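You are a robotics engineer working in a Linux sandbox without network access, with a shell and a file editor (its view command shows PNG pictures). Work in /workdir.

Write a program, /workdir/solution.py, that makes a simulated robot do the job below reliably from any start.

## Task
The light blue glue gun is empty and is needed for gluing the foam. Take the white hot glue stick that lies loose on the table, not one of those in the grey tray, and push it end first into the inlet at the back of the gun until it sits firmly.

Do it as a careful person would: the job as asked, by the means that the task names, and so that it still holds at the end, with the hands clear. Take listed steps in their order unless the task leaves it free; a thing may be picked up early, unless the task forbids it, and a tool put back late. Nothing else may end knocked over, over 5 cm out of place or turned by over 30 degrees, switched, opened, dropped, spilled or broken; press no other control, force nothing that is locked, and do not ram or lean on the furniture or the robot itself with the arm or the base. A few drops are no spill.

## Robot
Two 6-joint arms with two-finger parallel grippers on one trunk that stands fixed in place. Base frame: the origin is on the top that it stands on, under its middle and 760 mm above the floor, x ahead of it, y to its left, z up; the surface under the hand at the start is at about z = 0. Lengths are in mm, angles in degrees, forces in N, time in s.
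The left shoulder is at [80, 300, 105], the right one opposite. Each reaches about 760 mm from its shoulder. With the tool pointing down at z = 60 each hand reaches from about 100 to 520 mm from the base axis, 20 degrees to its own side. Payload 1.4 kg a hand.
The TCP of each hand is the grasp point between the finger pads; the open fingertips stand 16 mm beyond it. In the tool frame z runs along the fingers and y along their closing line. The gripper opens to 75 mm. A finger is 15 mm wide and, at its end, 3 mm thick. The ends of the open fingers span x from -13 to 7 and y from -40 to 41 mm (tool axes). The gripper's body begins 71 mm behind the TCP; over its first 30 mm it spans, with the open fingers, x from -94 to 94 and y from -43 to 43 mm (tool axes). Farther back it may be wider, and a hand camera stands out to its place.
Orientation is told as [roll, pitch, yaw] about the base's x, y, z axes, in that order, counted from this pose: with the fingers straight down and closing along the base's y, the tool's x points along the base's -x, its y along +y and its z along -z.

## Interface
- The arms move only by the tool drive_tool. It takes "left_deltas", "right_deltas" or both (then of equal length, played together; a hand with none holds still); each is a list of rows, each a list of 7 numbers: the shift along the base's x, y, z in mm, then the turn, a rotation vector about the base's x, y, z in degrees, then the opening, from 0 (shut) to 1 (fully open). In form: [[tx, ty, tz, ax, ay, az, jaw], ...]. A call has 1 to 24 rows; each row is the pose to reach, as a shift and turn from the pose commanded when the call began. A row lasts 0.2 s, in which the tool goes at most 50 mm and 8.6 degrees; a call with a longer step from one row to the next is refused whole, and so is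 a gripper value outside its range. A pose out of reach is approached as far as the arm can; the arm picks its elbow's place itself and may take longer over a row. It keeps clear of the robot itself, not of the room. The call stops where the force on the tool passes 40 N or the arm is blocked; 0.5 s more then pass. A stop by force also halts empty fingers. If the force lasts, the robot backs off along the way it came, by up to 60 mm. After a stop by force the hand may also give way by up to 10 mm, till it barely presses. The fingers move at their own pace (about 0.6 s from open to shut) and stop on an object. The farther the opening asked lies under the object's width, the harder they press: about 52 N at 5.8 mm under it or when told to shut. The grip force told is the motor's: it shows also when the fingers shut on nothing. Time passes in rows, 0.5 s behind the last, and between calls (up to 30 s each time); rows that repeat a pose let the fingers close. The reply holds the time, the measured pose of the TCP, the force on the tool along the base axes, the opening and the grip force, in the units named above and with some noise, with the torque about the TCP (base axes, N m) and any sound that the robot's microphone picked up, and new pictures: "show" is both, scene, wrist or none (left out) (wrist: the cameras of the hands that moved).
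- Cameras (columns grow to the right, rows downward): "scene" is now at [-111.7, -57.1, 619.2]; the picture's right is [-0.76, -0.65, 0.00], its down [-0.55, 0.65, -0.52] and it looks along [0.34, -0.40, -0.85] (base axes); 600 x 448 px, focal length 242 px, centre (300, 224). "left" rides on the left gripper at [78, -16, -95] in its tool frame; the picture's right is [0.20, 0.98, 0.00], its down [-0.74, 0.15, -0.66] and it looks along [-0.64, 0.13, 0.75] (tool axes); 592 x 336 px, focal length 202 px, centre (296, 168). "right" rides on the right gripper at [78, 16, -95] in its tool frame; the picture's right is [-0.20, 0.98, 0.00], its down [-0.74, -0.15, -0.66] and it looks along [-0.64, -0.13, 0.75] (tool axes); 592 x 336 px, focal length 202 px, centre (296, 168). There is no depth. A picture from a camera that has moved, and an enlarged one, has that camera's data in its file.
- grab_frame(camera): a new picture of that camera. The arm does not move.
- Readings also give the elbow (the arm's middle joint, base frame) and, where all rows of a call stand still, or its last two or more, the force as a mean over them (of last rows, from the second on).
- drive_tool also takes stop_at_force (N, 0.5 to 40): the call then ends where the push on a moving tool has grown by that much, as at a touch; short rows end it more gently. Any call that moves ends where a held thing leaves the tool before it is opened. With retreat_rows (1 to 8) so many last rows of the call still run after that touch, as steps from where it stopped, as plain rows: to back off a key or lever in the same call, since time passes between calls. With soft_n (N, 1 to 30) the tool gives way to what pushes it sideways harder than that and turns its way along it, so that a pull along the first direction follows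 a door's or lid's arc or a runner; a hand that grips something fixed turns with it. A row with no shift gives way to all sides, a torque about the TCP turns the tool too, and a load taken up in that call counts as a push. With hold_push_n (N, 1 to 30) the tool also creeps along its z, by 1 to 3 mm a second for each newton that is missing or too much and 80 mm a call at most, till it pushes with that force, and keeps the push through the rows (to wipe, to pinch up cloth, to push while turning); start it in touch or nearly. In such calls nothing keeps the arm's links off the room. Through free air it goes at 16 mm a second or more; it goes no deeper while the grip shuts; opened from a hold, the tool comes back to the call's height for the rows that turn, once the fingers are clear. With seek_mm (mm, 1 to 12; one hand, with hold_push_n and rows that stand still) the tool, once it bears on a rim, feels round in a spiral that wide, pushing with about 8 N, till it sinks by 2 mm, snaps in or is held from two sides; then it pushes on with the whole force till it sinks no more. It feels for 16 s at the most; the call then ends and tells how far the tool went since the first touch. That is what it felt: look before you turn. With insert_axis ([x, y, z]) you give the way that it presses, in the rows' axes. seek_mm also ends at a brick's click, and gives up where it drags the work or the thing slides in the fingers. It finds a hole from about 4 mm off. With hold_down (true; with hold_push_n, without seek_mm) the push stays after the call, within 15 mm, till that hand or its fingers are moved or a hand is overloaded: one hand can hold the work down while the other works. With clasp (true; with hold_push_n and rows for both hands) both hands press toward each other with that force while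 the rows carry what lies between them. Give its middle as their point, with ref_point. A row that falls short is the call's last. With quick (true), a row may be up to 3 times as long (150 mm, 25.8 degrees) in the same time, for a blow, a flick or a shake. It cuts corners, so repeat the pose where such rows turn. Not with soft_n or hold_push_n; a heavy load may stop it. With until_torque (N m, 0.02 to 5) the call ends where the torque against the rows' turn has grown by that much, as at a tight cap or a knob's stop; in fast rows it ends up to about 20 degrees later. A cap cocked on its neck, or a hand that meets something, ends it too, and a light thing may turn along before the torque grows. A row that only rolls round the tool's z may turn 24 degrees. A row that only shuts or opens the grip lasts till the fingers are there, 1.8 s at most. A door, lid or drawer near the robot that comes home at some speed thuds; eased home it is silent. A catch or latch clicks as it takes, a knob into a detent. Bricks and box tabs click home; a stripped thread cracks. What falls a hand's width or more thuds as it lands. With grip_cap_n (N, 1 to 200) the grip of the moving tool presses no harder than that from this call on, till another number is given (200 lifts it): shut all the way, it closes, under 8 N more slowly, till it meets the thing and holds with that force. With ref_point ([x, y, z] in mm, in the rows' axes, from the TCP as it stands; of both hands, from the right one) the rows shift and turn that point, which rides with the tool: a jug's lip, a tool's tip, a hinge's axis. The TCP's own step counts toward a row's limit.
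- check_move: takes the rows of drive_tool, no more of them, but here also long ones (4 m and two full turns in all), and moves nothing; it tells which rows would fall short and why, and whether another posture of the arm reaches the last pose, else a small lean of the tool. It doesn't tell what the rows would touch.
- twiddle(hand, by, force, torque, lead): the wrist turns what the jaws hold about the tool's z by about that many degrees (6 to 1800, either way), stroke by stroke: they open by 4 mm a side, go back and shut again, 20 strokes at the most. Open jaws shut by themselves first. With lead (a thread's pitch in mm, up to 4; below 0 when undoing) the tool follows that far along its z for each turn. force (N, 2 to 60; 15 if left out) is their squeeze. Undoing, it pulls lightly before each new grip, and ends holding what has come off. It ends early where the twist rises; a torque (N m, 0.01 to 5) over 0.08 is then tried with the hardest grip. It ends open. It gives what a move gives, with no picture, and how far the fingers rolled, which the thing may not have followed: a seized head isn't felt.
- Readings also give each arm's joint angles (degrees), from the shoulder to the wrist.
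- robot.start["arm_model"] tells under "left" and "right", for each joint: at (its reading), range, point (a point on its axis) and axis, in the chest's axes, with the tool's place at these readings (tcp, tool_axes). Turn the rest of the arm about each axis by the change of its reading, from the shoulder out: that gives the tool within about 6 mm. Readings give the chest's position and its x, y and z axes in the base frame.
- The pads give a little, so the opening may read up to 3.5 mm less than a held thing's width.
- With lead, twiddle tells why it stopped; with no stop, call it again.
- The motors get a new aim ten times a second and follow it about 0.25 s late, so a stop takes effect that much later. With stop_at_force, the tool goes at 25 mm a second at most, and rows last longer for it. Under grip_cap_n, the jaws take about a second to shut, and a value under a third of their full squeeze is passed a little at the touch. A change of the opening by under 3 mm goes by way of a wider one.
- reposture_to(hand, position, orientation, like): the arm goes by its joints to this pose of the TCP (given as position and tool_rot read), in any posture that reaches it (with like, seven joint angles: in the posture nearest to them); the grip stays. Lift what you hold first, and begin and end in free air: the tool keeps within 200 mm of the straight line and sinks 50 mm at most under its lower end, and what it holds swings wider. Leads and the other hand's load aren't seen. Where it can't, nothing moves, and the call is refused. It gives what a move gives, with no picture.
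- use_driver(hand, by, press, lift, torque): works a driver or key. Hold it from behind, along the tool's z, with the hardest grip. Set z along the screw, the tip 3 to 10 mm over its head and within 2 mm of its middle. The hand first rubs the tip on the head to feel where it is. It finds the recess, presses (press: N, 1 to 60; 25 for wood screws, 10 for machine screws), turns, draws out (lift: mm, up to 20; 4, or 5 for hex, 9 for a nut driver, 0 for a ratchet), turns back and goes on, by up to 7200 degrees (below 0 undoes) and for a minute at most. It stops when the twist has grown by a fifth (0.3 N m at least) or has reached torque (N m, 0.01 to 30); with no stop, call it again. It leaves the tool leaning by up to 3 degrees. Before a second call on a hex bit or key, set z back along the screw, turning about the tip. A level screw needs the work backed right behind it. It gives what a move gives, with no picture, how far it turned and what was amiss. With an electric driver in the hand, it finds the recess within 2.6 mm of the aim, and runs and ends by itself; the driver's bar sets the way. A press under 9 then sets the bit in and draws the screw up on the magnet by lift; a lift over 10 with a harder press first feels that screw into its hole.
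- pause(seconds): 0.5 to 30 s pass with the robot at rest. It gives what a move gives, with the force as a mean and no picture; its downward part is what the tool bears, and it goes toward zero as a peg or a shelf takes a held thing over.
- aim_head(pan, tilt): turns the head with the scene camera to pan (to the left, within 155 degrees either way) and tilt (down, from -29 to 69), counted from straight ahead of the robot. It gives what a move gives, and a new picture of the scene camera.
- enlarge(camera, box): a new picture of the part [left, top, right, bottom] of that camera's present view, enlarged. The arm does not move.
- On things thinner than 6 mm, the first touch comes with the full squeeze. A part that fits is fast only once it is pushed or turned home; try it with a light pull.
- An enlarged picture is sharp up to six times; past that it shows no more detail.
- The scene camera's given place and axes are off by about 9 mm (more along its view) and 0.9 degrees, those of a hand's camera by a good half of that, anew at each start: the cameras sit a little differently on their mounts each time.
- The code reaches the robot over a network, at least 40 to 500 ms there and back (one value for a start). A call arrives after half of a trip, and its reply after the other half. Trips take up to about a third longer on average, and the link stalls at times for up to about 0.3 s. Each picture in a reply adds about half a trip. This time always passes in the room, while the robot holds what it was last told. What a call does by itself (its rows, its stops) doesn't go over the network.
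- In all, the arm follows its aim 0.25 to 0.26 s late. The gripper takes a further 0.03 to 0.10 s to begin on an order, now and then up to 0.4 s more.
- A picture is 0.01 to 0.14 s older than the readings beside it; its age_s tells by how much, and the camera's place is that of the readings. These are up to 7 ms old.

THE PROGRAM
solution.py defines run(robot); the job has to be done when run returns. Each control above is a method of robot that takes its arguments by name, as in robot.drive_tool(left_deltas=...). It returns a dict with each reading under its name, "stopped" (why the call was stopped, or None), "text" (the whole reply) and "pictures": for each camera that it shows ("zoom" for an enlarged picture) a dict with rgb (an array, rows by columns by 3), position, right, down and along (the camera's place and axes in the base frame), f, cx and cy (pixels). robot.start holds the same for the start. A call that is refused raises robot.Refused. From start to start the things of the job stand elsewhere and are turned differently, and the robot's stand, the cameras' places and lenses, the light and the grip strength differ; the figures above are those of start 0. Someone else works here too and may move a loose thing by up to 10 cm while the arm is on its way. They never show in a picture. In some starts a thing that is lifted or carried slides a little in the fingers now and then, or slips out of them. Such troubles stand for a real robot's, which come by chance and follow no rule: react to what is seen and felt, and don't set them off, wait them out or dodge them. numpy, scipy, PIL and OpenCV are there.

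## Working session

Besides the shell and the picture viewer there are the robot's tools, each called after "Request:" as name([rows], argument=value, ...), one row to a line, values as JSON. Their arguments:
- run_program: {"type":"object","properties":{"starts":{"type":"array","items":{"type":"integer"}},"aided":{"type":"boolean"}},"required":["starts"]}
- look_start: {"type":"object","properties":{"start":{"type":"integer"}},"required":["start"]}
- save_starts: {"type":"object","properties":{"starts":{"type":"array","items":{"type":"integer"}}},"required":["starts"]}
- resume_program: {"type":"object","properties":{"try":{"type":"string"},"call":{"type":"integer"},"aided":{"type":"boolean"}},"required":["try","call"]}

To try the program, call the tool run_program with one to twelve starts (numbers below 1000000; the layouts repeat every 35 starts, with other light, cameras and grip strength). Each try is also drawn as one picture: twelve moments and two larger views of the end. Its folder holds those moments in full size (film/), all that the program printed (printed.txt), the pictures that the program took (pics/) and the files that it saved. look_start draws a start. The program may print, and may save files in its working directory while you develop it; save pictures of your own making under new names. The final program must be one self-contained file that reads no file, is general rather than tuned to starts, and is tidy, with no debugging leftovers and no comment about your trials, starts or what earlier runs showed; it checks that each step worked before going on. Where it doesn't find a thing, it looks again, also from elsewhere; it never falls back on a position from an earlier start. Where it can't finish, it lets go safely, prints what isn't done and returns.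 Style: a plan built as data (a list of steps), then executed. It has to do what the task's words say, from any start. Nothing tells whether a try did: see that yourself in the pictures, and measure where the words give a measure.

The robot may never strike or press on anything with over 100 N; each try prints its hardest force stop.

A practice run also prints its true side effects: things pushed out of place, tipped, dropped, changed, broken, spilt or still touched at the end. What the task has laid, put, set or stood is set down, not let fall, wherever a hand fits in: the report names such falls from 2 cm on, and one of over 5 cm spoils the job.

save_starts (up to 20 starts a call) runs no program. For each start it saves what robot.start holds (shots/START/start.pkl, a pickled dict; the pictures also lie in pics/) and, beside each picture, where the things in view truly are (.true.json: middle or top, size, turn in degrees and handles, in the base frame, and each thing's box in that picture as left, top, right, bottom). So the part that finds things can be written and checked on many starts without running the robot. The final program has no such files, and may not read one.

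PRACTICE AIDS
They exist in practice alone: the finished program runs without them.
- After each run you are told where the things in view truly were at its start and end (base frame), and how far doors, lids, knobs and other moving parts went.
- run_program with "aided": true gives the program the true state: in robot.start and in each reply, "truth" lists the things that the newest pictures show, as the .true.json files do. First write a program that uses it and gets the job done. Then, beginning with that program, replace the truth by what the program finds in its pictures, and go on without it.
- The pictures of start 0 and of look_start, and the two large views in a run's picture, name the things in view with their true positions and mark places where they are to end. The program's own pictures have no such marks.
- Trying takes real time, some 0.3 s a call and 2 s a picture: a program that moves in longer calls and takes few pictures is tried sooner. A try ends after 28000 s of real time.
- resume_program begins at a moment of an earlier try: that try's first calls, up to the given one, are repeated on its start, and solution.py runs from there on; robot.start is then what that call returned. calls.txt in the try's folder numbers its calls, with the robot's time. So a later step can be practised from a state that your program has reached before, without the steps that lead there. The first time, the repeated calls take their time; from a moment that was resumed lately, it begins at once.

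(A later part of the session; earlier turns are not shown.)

View /workdir/my/sheet0.png

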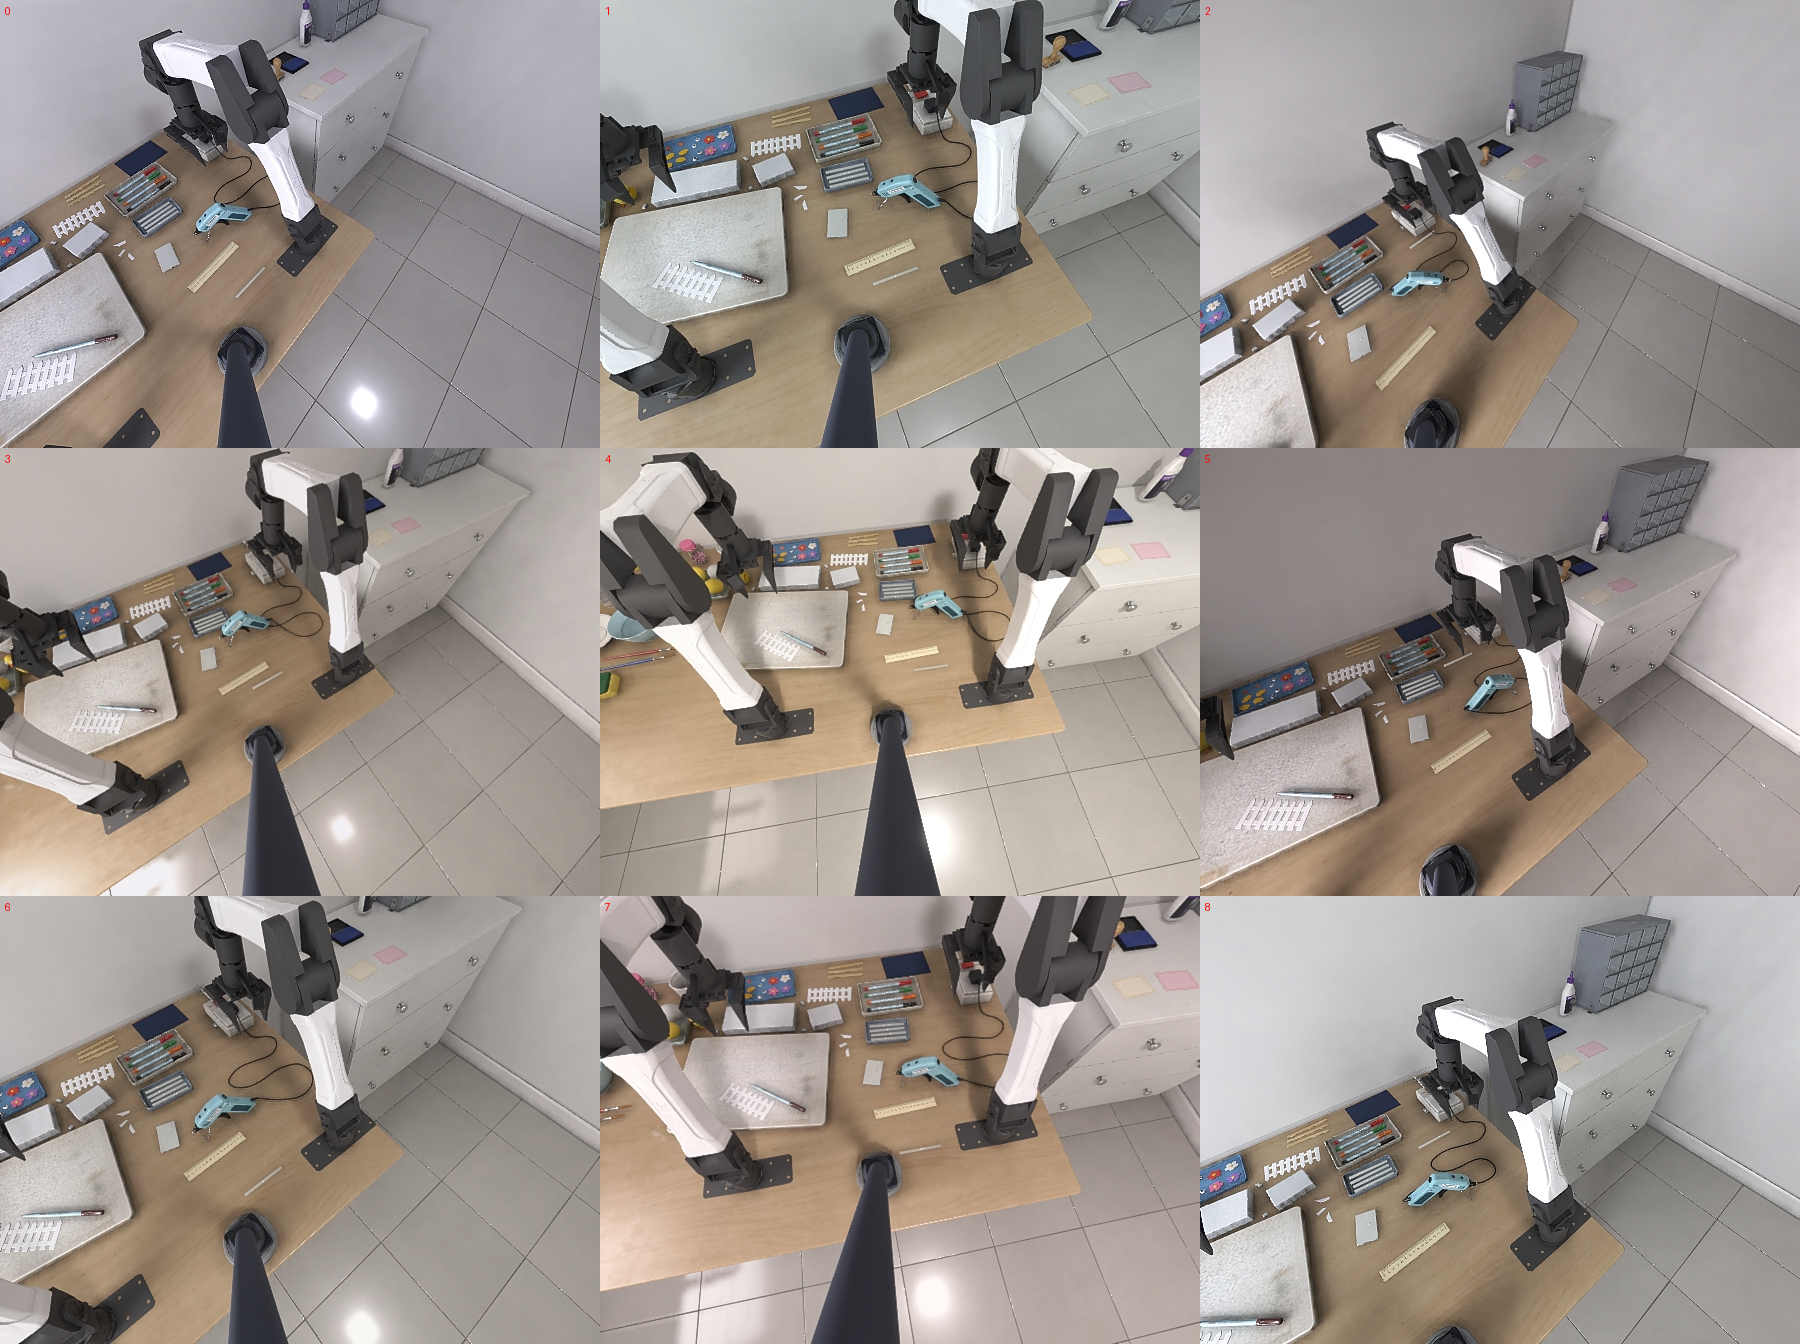

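View /workdir/my/sheet1.png

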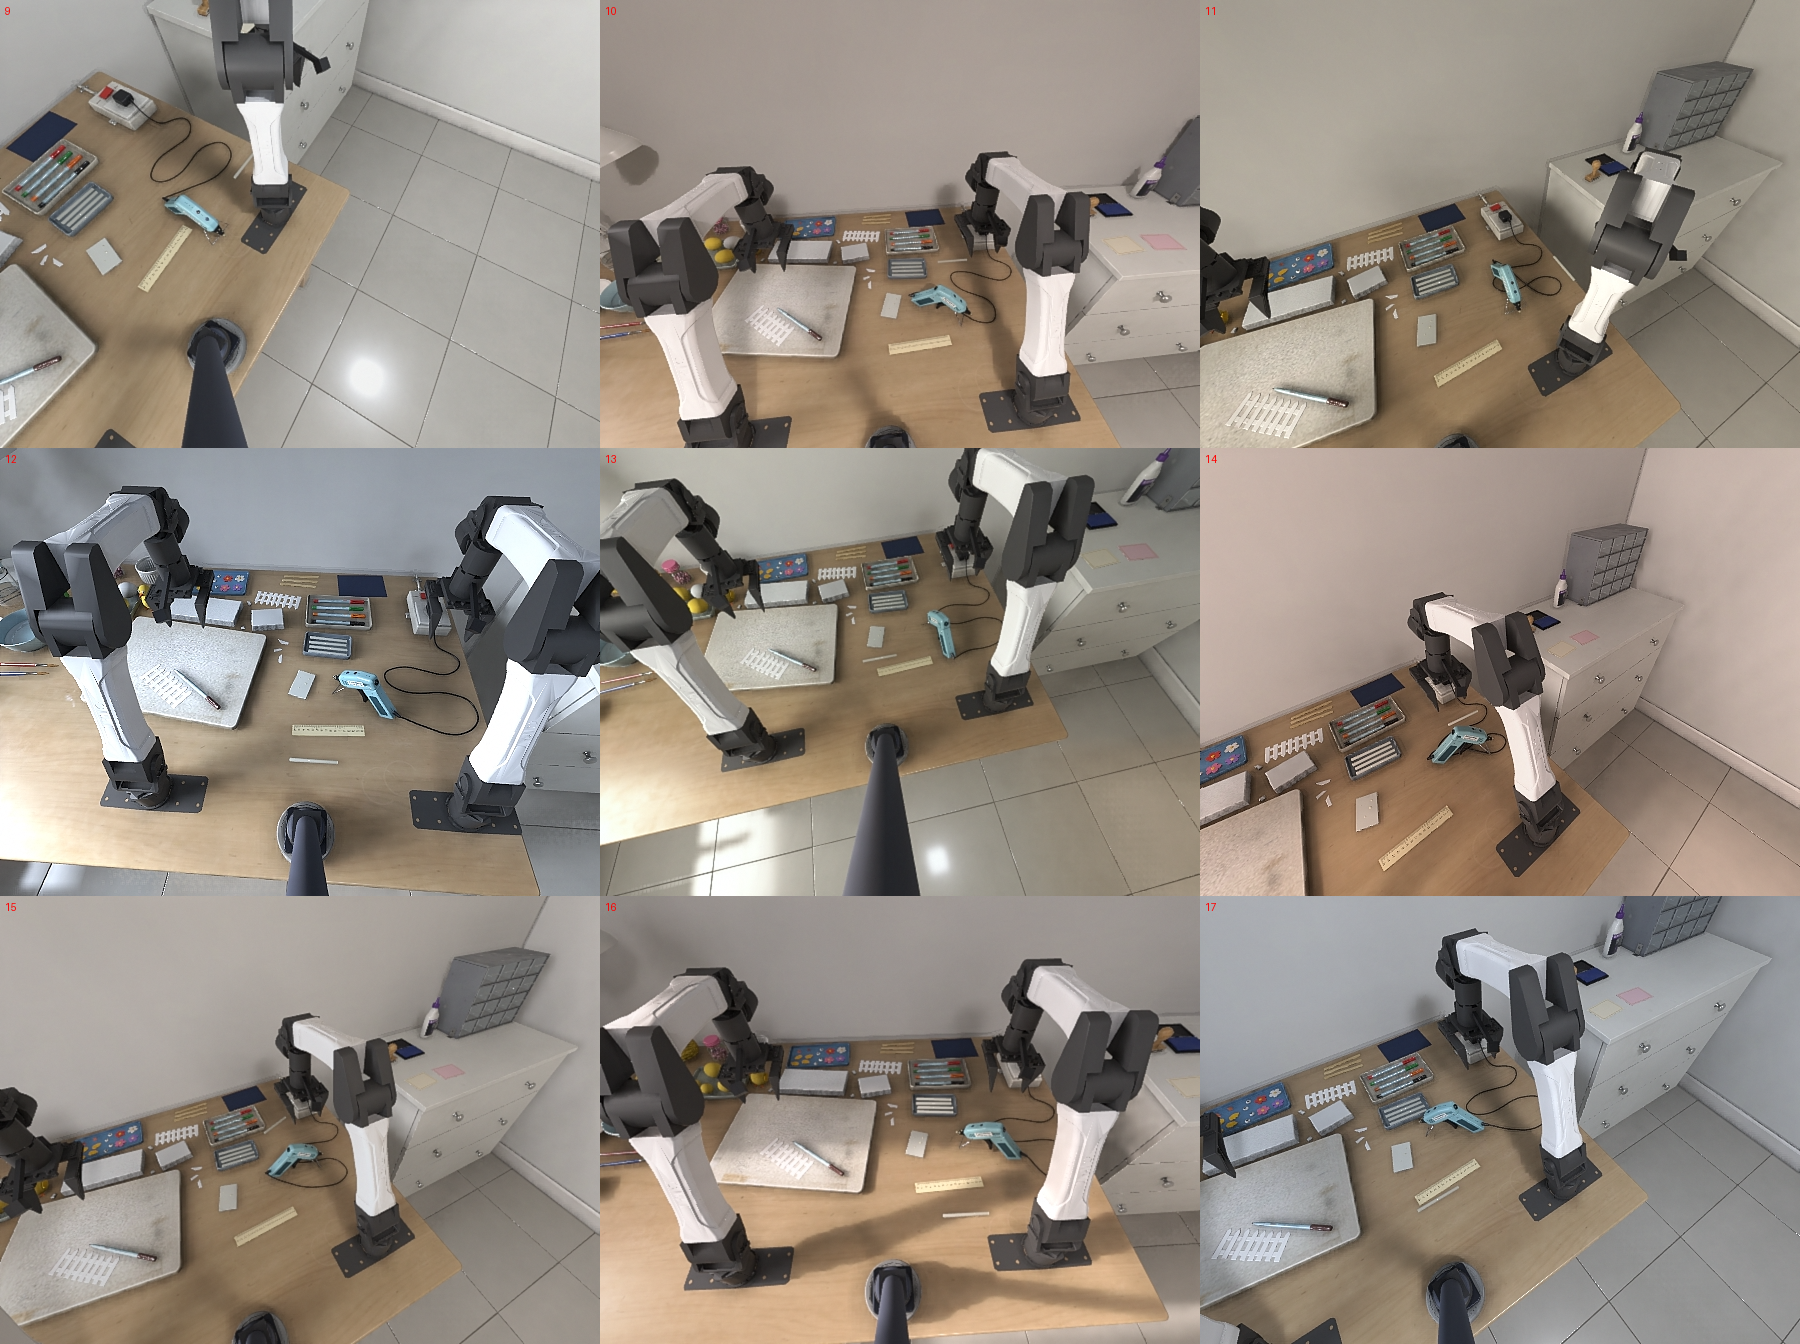

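View /workdir/my/sheet2.png

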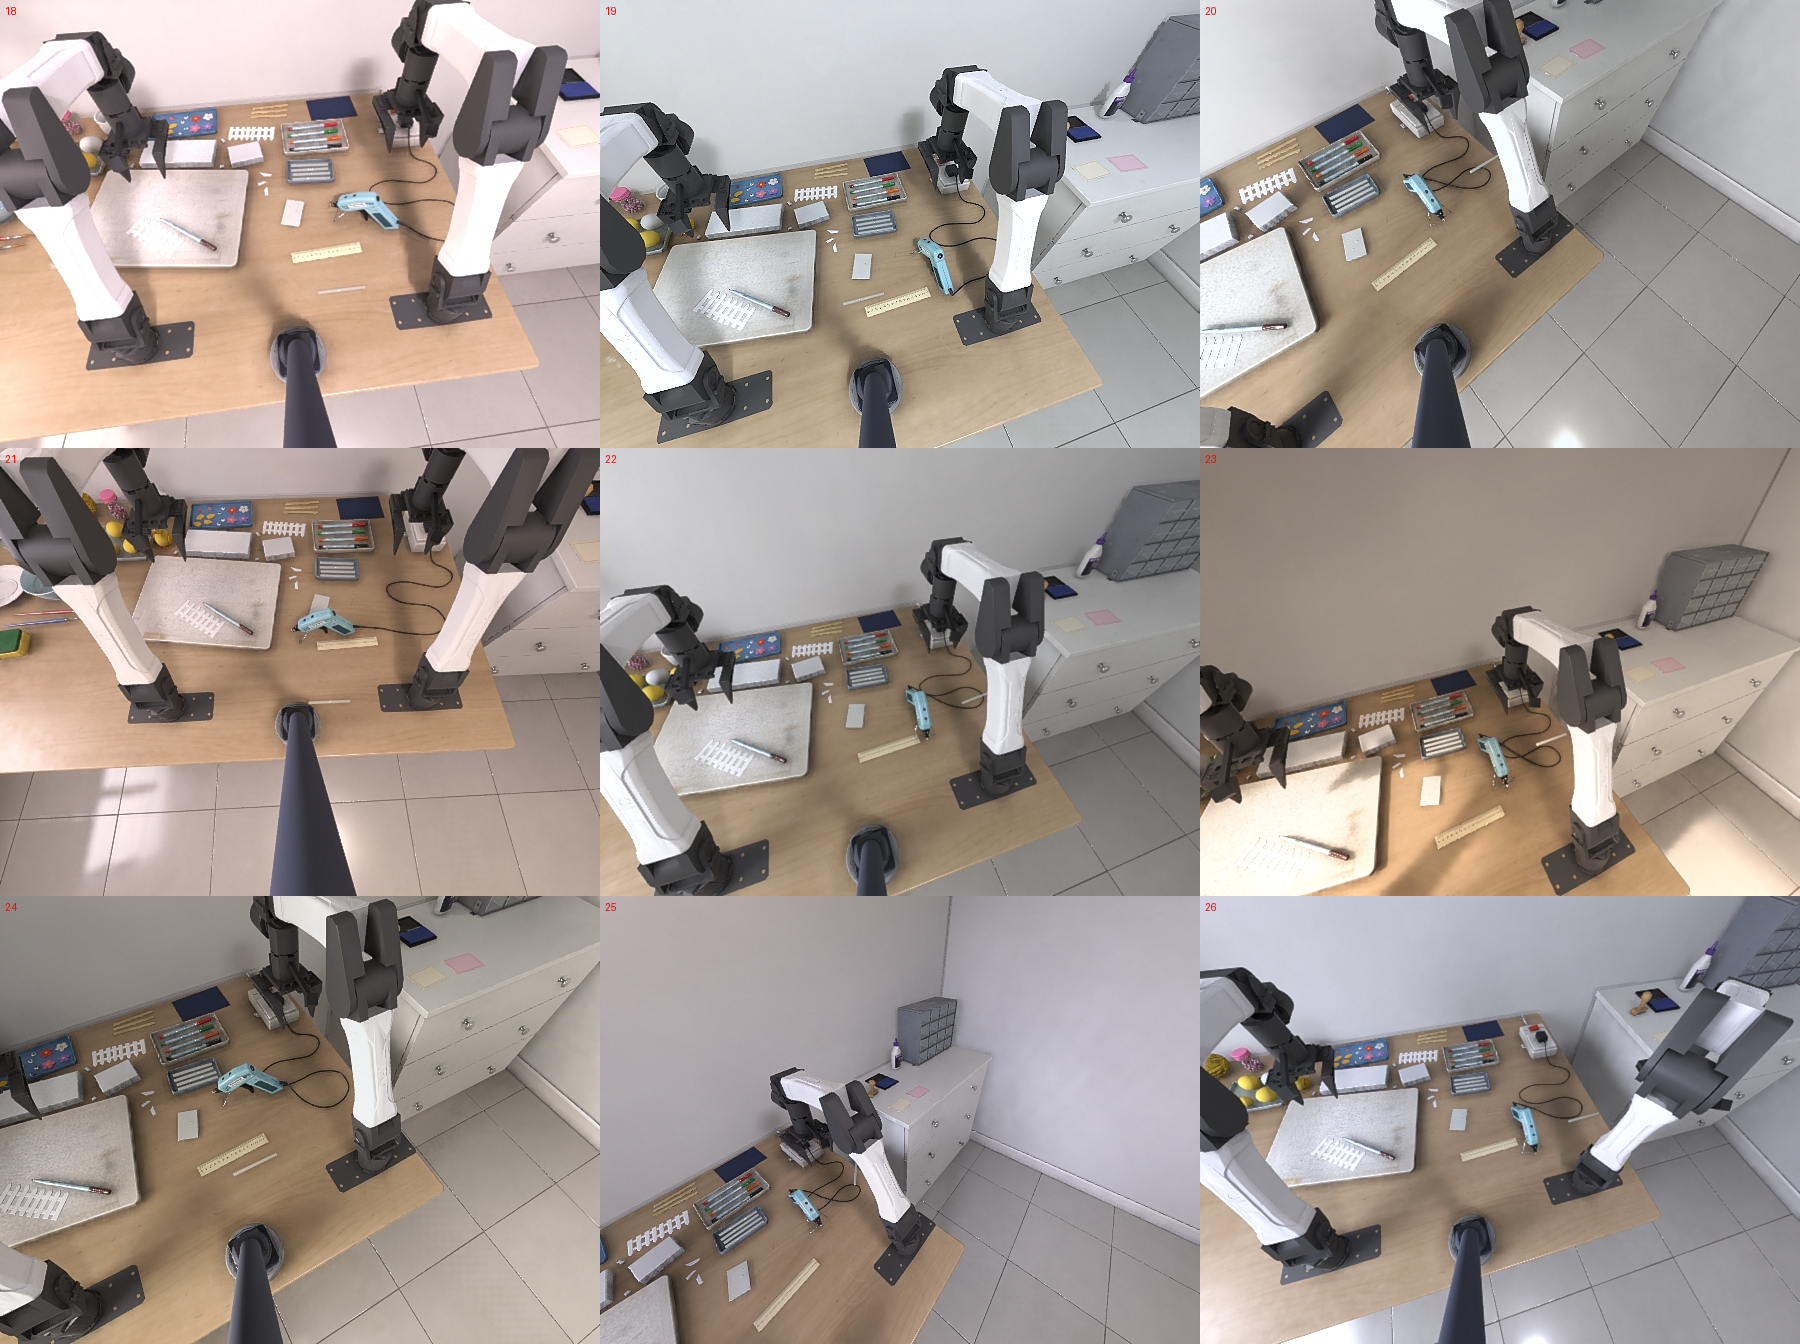

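View /workdir/my/sheet3.png

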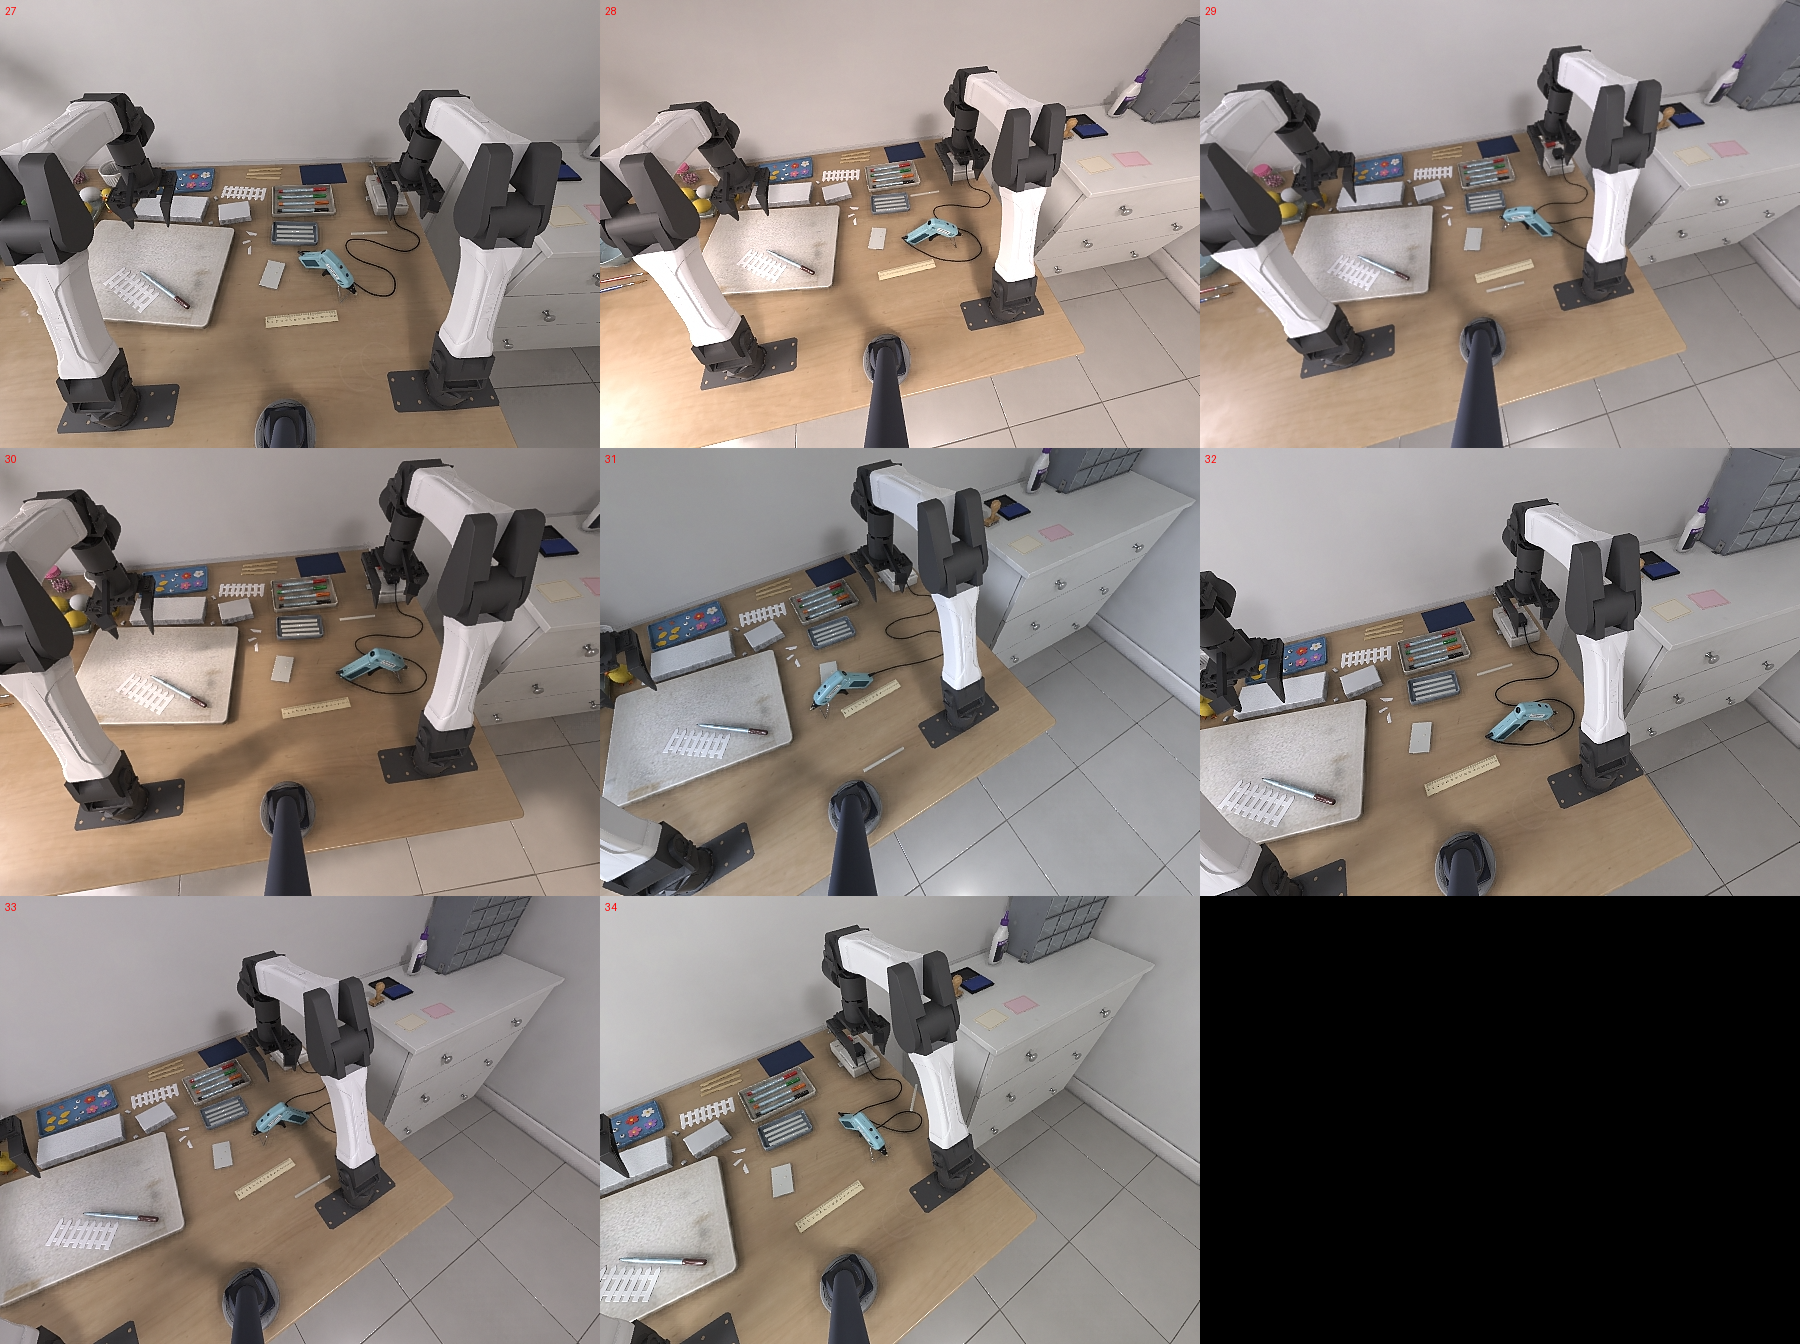

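```bash
cd /workdir; cat > lib0.py <<'E'
import numpy as np, pickle, json
from scipy.spatial.transform import Rotation as Rot
R0=np.diag([-1.,1,-1])
def rot_of(rpy): return Rot.from_euler('xyz',rpy,degrees=True).as_matrix()@R0
def rpy_of(R): return Rot.from_matrix(R@R0).as_euler('xyz',degrees=True)
class Arm:
    def __init__(s,robot,side):
        s.robot=robot; s.side=side; s.last=robot.start
        s.p=np.array(robot.start[side+'_position'],float); s.R=rot_of(robot.start[side+'_tool_rot']); s.jaw=1.0
    def meas(s): return np.array(s.last[s.side+'_position']),rot_of(s.last[s.side+'_tool_rot'])
    def go(s,p,R=None,jaw=None,step=30,astep=8,hold=1,**kw):
        p=np.array(p,float); R=s.R if R is None else R
        if jaw is not None: s.jaw=jaw
        d=p-s.p; rv=Rot.from_matrix(R@s.R.T).as_rotvec(degrees=True)
        n=int(max(1,np.ceil(np.linalg.norm(d)/step),np.ceil(np.linalg.norm(rv)/astep)))
        while n>0:
            m=min(n,22)
            rows=[[*(d*(i+1)/n),*(rv*(i+1)/n),s.jaw] for i in range(m)]
            if m==n: rows+= [rows[-1]]*hold
            rows=[[float(v) for v in r] for r in rows]
            s.last=s.robot.drive_tool(**{s.side+'_deltas':rows},**kw)
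            s.p=s.p+d*m/n; s.R=Rot.from_rotvec(rv*m/n,degrees=True).as_matrix()@s.R
            d=d*(1-m/n); rv=rv*(1-m/n); n-=m
            if s.last['stopped']: print('STOP',s.last['stopped']); break
        mp,mR=s.meas()
        print(s.side,'cmd',s.p.round(1),rpy_of(s.R).round(1),'meas',mp,s.last[s.side+'_tool_rot'],'F',s.last[s.side+'_wrist_force'],'J',s.last[s.side+'_joint angles'],'t',s.last['time'])
        return s.last
def proj(pic,P):
    d=np.asarray(P,float)-pic['position']
    z=d@pic['along']
    return np.stack([pic['cx']+pic['f']*(d@pic['right'])/z,pic['cy']+pic['f']*(d@pic['down'])/z],-1)
def zoom(robot,cam,pic,P,r):
    u=proj(pic,P); d=np.linalg.norm(np.asarray(P)-pic['position']); h=pic['f']*r/d
    H,W=pic['rgb'].shape[:2]
    box=[int(max(0,u[0]-h*W/H)),int(max(0,u[1]-h)),int(min(W,u[0]+h*W/H)),int(min(H,u[1]+h))]
    return robot.enlarge(camera=cam,box=box)
E
cat > ex1.py <<'E'
def run(robot):
    T={t['name']:t for t in robot.start['truth']['things']} if isinstance(robot.start['truth'],dict) else {t['name']:t for t in robot.start['truth']}
    print(type(robot.start['truth']), T.keys())
    g=T['glue gun']; c=np.array(g['centre']); yaw=g['yaw']
    r=zoom(robot,'scene',robot.start['pictures']['scene'],c,100)
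    print(r['text']); print({k:(v if k!='rgb' else v.shape) for k,v in r['pictures']['zoom'].items()})
    R=Arm(robot,'right')
    f=np.array([np.cos(np.radians(yaw)),np.sin(np.radians(yaw)),0]); l=np.array([-f[1],f[0],0])
    R.go([398,-297,200])
    for off,y,pit in [(-f*100,yaw,0),(-f*60,yaw,0),(l*90,yaw-90,0),(l*30,yaw-90,0)]:
        r=R.go(c+off+[0,0,100],rot_of([0,pit,y]),show='both')
        print(r['text'])
        zoom(robot,'right',r['pictures']['right'],c+[0,0,20],80)
E
cat lib0.py ex1.py > solution.py
```

```text
(no output)
```

Request:
run_program(starts=[0], aided=true)

```text
start 0: the program ran to its end; ended at 13 s after 10 calls; force stops 0; side effects: none; picture: runs/004_start0/film.png
truly, at the start (base frame, mm): glue gun inlet top [288.0, -177.0, 69.0], turned -84.0 degrees; bamboo board middle [361.0, 284.0, 8.0], turned -97.0 degrees; glue gun cord middle [346.0, -352.0, 6.0]; card fence middle [300.0, 300.0, 16.0], turned -126.0 degrees; felt pen middle [301.0, 237.0, 21.0], turned -37.0 degrees; glue gun middle [282.0, -194.0, 53.0], turned 68.0 degrees; glue gun trigger middle [284.0, -187.0, 29.0], turned to -0.0 degrees (shut 0.0, open 24.0); glue gun plug middle [558.0, -370.0, 45.0], turned -90.0 degrees; long foam slab middle [565.0, 270.0, 11.0], turned -96.0 degrees; foam crumb middle [545.0, 398.0, 3.0], turned -25.0 degrees; pen cap middle [254.0, 174.0, 22.0], turned -37.0 degrees; foam crumb middle [508.0, 152.0, 3.0], turned -75.0 degrees; pen cap middle [540.0, -167.0, 10.0], turned 179.0 degrees; pen cap middle [570.0, -171.0, 10.0], turned 180.0 degrees; hot glue stick middle [430.0, -85.0, 7.0], turned -5.0 degrees; hot glue stick middle [446.0, -87.0, 7.0], turned -4.0 degrees
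truly, at the end (base frame, mm): glue gun inlet top [288.0, -177.0, 69.0], turned -84.0 degrees; glue gun middle [282.0, -194.0, 53.0], turned 68.0 degrees; glue gun trigger middle [284.0, -187.0, 29.0], turned to -0.0 degrees (shut 0.0, open 24.0); wire stand middle [305.0, -135.0, 9.0], turned to -0.0 degrees (shut 0.0, open 125.0); bamboo board middle [361.0, 284.0, 8.0], turned -97.0 degrees; ruler middle [212.0, -90.0, 1.0], turned -87.0 degrees; card fence middle [300.0, 300.0, 16.0], turned -126.0 degrees; felt pen middle [301.0, 237.0, 21.0], turned -37.0 degrees; drip tile middle [330.0, -25.0, 3.0], turned -107.0 degrees; long foam slab middle [565.0, 270.0, 11.0], turned -96.0 degrees; glue gun cord middle [346.0, -352.0, 6.0]; foam crumb middle [545.0, 398.0, 3.0], turned -25.0 degrees; pen cap middle [254.0, 174.0, 22.0], turned -37.0 degrees; foam crumb middle [508.0, 152.0, 3.0], turned -75.0 degrees; hot glue stick middle [430.0, -85.0, 7.0], turned -5.0 degrees; hot glue stick middle [446.0, -87.0, 7.0], turned -4.0 degrees
truly, parts that move: glue gun trigger turns from 0 (shut) to 24 (open) degrees: -0 at the start, -0 to -0 on the way, -0 at the end; wire stand turns from 0 (shut) to 125 (open) degrees: -0 at the start, -0 to -0 on the way, -0 at the end
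eft_finger_gap: 75.0
left_finger_force: 0.0
left_joint angles: [0.2, 24.8, 0.0, 72.8, 82.1, 89.7, 0.5]
left_elbow: [192.1, 299.8, 344.0]
right_position: [257.1, -249.0, 109.9]
right_tool_rot: [0.4, -0.2, 68.0]
right_wrist_force: [-2.7, -1.3, -1.7]
right_moment: [0.01, 0.03, 0.04]
right_finger_gap: 75.3
right_finger_force: 0.1
right_joint angles: [22.9, -8.5, 0.0, 115.8, 72.8, 89.5, -45.1]
right_elbow: [40.7, -309.8, 364.4]
right joints allow a turn about the tool's z of: [180.0, -70.0]
chest position: [-0.0, -0.2, 105.0]
chest axes: [[1.0, 0.0, 0.0], [0.0, 1.0, 0.0], [0.0, 0.0, 1.0]]
head pan, tilt: [-49.8, 58.7]
right cmd [ 198.6 -160.3  153. ] [  0.   0. -22.] meas [ 199.2 -161.8  106.7] [0.2, -0.1, -21.8] F [1.9, 0.1, 0.6] J [34.0, -12.1, 0.0, 119.5, 72.3, 90.0, 55.9] t 10.5
time: 10.5
left_position: [398.6, 297.7, 131.5]
left_tool_rot: [-0.3, -0.3, 0.3]
left_wrist_force: [-0.1, -0.4, 0.2]
left_moment: [0.02, 0.01, 0.01]
left_finger_gap: 75.0
left_finger_force: 0.1
left_joint angles: [0.2, 24.8, 0.0, 72.8, 82.1, 89.7, 0.5]
left_elbow: [192.1, 299.8, 344.0]
right_position: [199.2, -161.8, 106.7]
right_tool_rot: [0.2, -0.1, -21.8]
right_wrist_force: [1.9, 0.1, 0.6]
right_moment: [0.02, -0.02, 0.02]
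right_finger_gap: 75.3
right_finger_force: 0.1
right_joint angles: [34.0, -12.1, 0.0, 119.5, 72.3, 90.0, 55.9]
right_elbow: [31.2, -321.2, 362.1]
right joints allow a turn about the tool's z of: [60.0, -190.0]
chest position: [-0.0, -0.2, 105.0]
chest axes: [[1.0, 0.0, 0.0], [0.0, 1.0, 0.0], [0.0, 0.0, 1.0]]
head pan, tilt: [-49.8, 58.7]
right cmd [ 254.2 -182.8  153. ] [  0.   0. -22.] meas [ 254.  -183.4  106.4] [-0.1, -0.1, -22.2] F [-1.9, -1.6, -0.9] J [23.2, -3.5, 0.0, 112.2, 71.3, 90.1, 45.4] t 12.6
time: 12.6
left_position: [398.6, 297.7, 131.4]
left_tool_rot: [-0.3, -0.3, 0.3]
left_wrist_force: [0.7, 0.3, -0.8]
left_moment: [0.0, 0.0, 0.0]
left_finger_gap: 75.0
left_finger_force: 0.1
left_joint angles: [0.2, 24.8, 0.0, 72.8, 82.1, 89.7, 0.5]
left_elbow: [192.1, 299.8, 344.0]
right_position: [254.0, -183.4, 106.4]
right_tool_rot: [-0.1, -0.1, -22.2]
right_wrist_force: [-1.9, -1.6, -0.9]
right_moment: [-0.02, 0.02, -0.03]
right_finger_gap: 75.3
right_finger_force: 0.1
right_joint angles: [23.2, -3.5, 0.0, 112.2, 71.3, 90.1, 45.4]
right_elbow: [62.5, -299.4, 366.8]
right joints allow a turn about the tool's z of: [70.0, -180.0]
chest position: [-0.0, -0.2, 105.0]
chest axes: [[1.0, 0.0, 0.0], [0.0, 1.0, 0.0], [0.0, 0.0, 1.0]]
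head pan, tilt: [-49.8, 58.7]
```

```bash
cd /workdir; grep -v '^left\|^chest\|^head' runs/004_start0/printed.txt | cut -c1-400 | head -50; ls runs/004_start0 runs/004_start0/pics; cat runs/004_start0/calls.txt | cut -c1-300
```

```text
<class 'list'> dict_keys(['glue gun inlet', 'bamboo board', 'glue gun cord', 'card fence', 'felt pen', 'glue gun', 'glue gun trigger', 'glue gun plug', 'long foam slab', 'foam crumb', 'pen cap', 'hot glue stick'])
6.49 times; it has an f, cx and cy of its own
{'position': array([-111.7,  -57.1,  619.2]), 'right': array([-0.7636, -0.6457,  0.    ]), 'down': array([-0.5518,  0.6526, -0.5192]), 'along': array([ 0.3352, -0.3965, -0.8546]), 'f': 1574.4, 'cx': 799.9, 'cy': 259.7, 'age_s': 0.057, 'rgb': (448, 600, 3)}
right cmd [ 398. -297.  200.] [ 0.3  0.  -0.2] meas [ 396.8 -296.8  154.9] [0.3, -0.3, -0.1] F [-6.4, -0.9, -3.2] J [0.3, 25.2, 0.0, 66.7, 87.7, 89.7, 0.5] t 1.5
right cmd [ 244.5 -286.7  153. ] [ 0.  0. 68.] meas [ 245.  -285.6  110. ] [0.2, -0.3, 67.6] F [2.2, 1.3, 1.0] J [15.0, -13.8, 0.0, 120.1, 73.8, 89.7, -52.6] t 4.4
time: 4.4
right_position: [245.0, -285.6, 110.0]
right_tool_rot: [0.2, -0.3, 67.6]
right_wrist_force: [2.2, 1.3, 1.0]
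right_moment: [-0.01, 0.01, -0.03]
right_finger_gap: 75.3
right_finger_force: 0.0
right_joint angles: [15.0, -13.8, 0.0, 120.1, 73.8, 89.7, -52.6]
right_elbow: [18.0, -310.7, 359.9]
right joints allow a turn about the tool's z of: [190.0, -60.0]
right cmd [ 259.5 -249.6  153. ] [ 0.  0. 68.] meas [ 257.1 -249.   109.9] [0.4, -0.2, 68.0] F [-2.7, -1.3, -1.7] J [22.9, -8.5, 0.0, 115.8, 72.8, 89.5, -45.1] t 6.4
time: 6.4
right_position: [257.1, -249.0, 109.9]
right_tool_rot: [0.4, -0.2, 68.0]
right_wrist_force: [-2.7, -1.3, -1.7]
right_moment: [0.01, 0.03, 0.04]
right_finger_gap: 75.3
right_finger_force: 0.1
right_joint angles: [22.9, -8.5, 0.0, 115.8, 72.8, 89.5, -45.1]
right_elbow: [40.7, -309.8, 364.4]
right joints allow a turn about the tool's z of: [180.0, -70.0]
right cmd [ 198.6 -160.3  153. ] [  0.   0. -22.] meas [ 199.2 -161.8  106.7] [0.2, -0.1, -21.8] F [1.9, 0.1, 0.6] J [34.0, -12.1, 0.0, 119.5, 72.3, 90.0, 55.9] t 10.5
time: 10.5
right_position: [199.2, -161.8, 106.7]
right_tool_rot: [0.2, -0.1, -21.8]
right_wrist_force: [1.9, 0.1, 0.6]
right_moment: [0.02, -0.02, 0.02]
right_finger_gap: 75.3
right_finger_force: 0.1
right_joint angles: [34.0, -12.1, 0.0, 119.5, 72.3, 90.0, 55.9]
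right_elbow: [31.2, -321.2, 362.1]
right joints allow a turn about the tool's z of: [60.0, -190.0]
right cmd [ 254.2 -182.8  153. ] [  0.   0. -22.] meas [ 254.  -183.4  106.4] [-0.1, -0.1, -22.2] F [-1.9, -1.6, -0.9] J [23.2, -3.5, 0.0, 112.2, 71.3, 90.1, 45.4] t 12.6
time: 12.6
right_position: [254.0, -183.4, 106.4]
right_tool_rot: [-0.1, -0.1, -22.2]
right_wrist_force: [-1.9, -1.6, -0.9]
right_moment: [-0.02, 0.02, -0.03]
right_finger_gap: 75.3
right_finger_force: 0.1
right_joint angles: [23.2, -3.5, 0.0, 112.2, 71.3, 90.1, 45.4]
right_elbow: [62.5, -299.4, 366.8]
right joints allow a turn about the tool's z of: [70.0, -180.0]
runs/004_start0:
calls.txt
film
film.png
pics
printed.txt
solution.py

runs/004_start0/pics:
000_left.json
000_left.png
000_right.json
000_right.png
000_scene.json
000_scene.png
001_zoom.json
001_zoom.png
003_right.json
003_right.png
003_scene.json
003_scene.png
004_zoom.json
004_zoom.png
005_right.json
005_right.png
005_scene.json
005_scene.png
006_zoom.json
006_zoom.png
007_right.json
007_right.png
007_scene.json
007_scene.png
008_zoom.json
008_zoom.png
009_right.json
009_right.png
009_scene.json
009_scene.png
010_zoom.json
010_zoom.png
1 0.2 s enlarge
2 1.5 s drive_tool
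3 4.4 s drive_tool
4 4.9 s enlarge
5 6.4 s drive_tool
6 6.9 s enlarge
7 10.5 s drive_tool
8 11.1 s enlarge
9 12.6 s drive_tool
10 13.1 s enlarge
```

View /workdir/runs/004_start0/film.png

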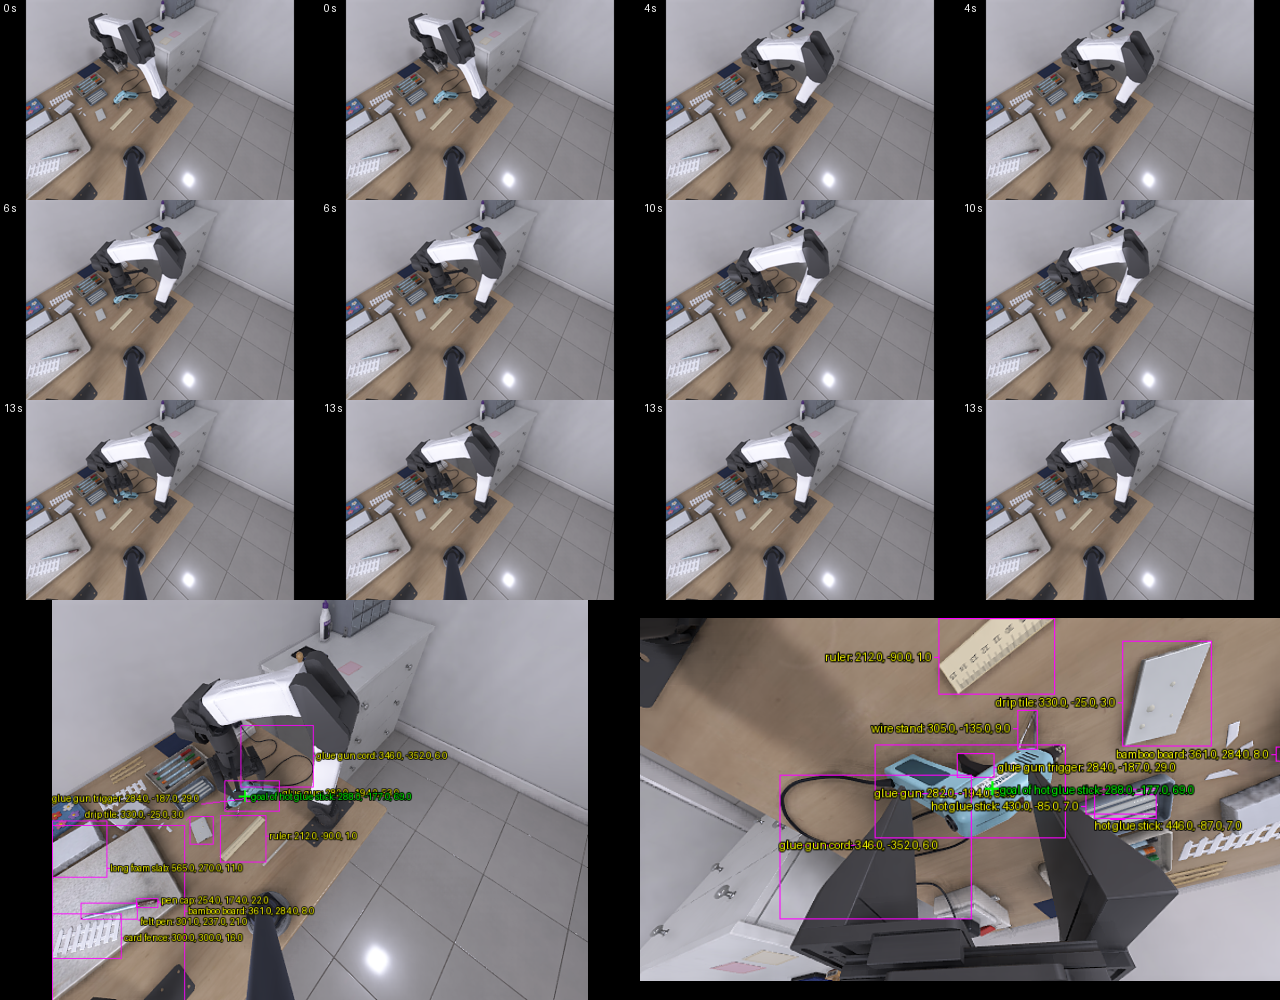

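```bash
cd /workdir; cat > mont.py <<'E'
import sys
from PIL import Image,ImageDraw
out=sys.argv[1]; cols=int(sys.argv[2]); fs=sys.argv[3:]
ims=[Image.open(f).convert('RGB') for f in fs]
w=max(i.width for i in ims); rows=[ims[i:i+cols] for i in range(0,len(ims),cols)]
hs=[max(i.height for i in r) for r in rows]
M=Image.new('RGB',(w*cols,sum(hs))); y=0;k=0
for r,h in zip(rows,hs):
    for j,i in enumerate(r):
        ImageDraw.Draw(i).text((4,4),'/'.join(fs[k].split('/')[-3:]).replace('pics/',''),fill='red'); k+=1
        M.paste(i,(j*w,y))
    y+=h
M.save(out)
E
P=runs/004_start0/pics; python3 mont.py my/m.png 2 $P/001_zoom.png $P/003_right.png $P/004_zoom.png $P/006_zoom.png $P/008_zoom.png $P/010_zoom.png
```

```text
(no output)
```

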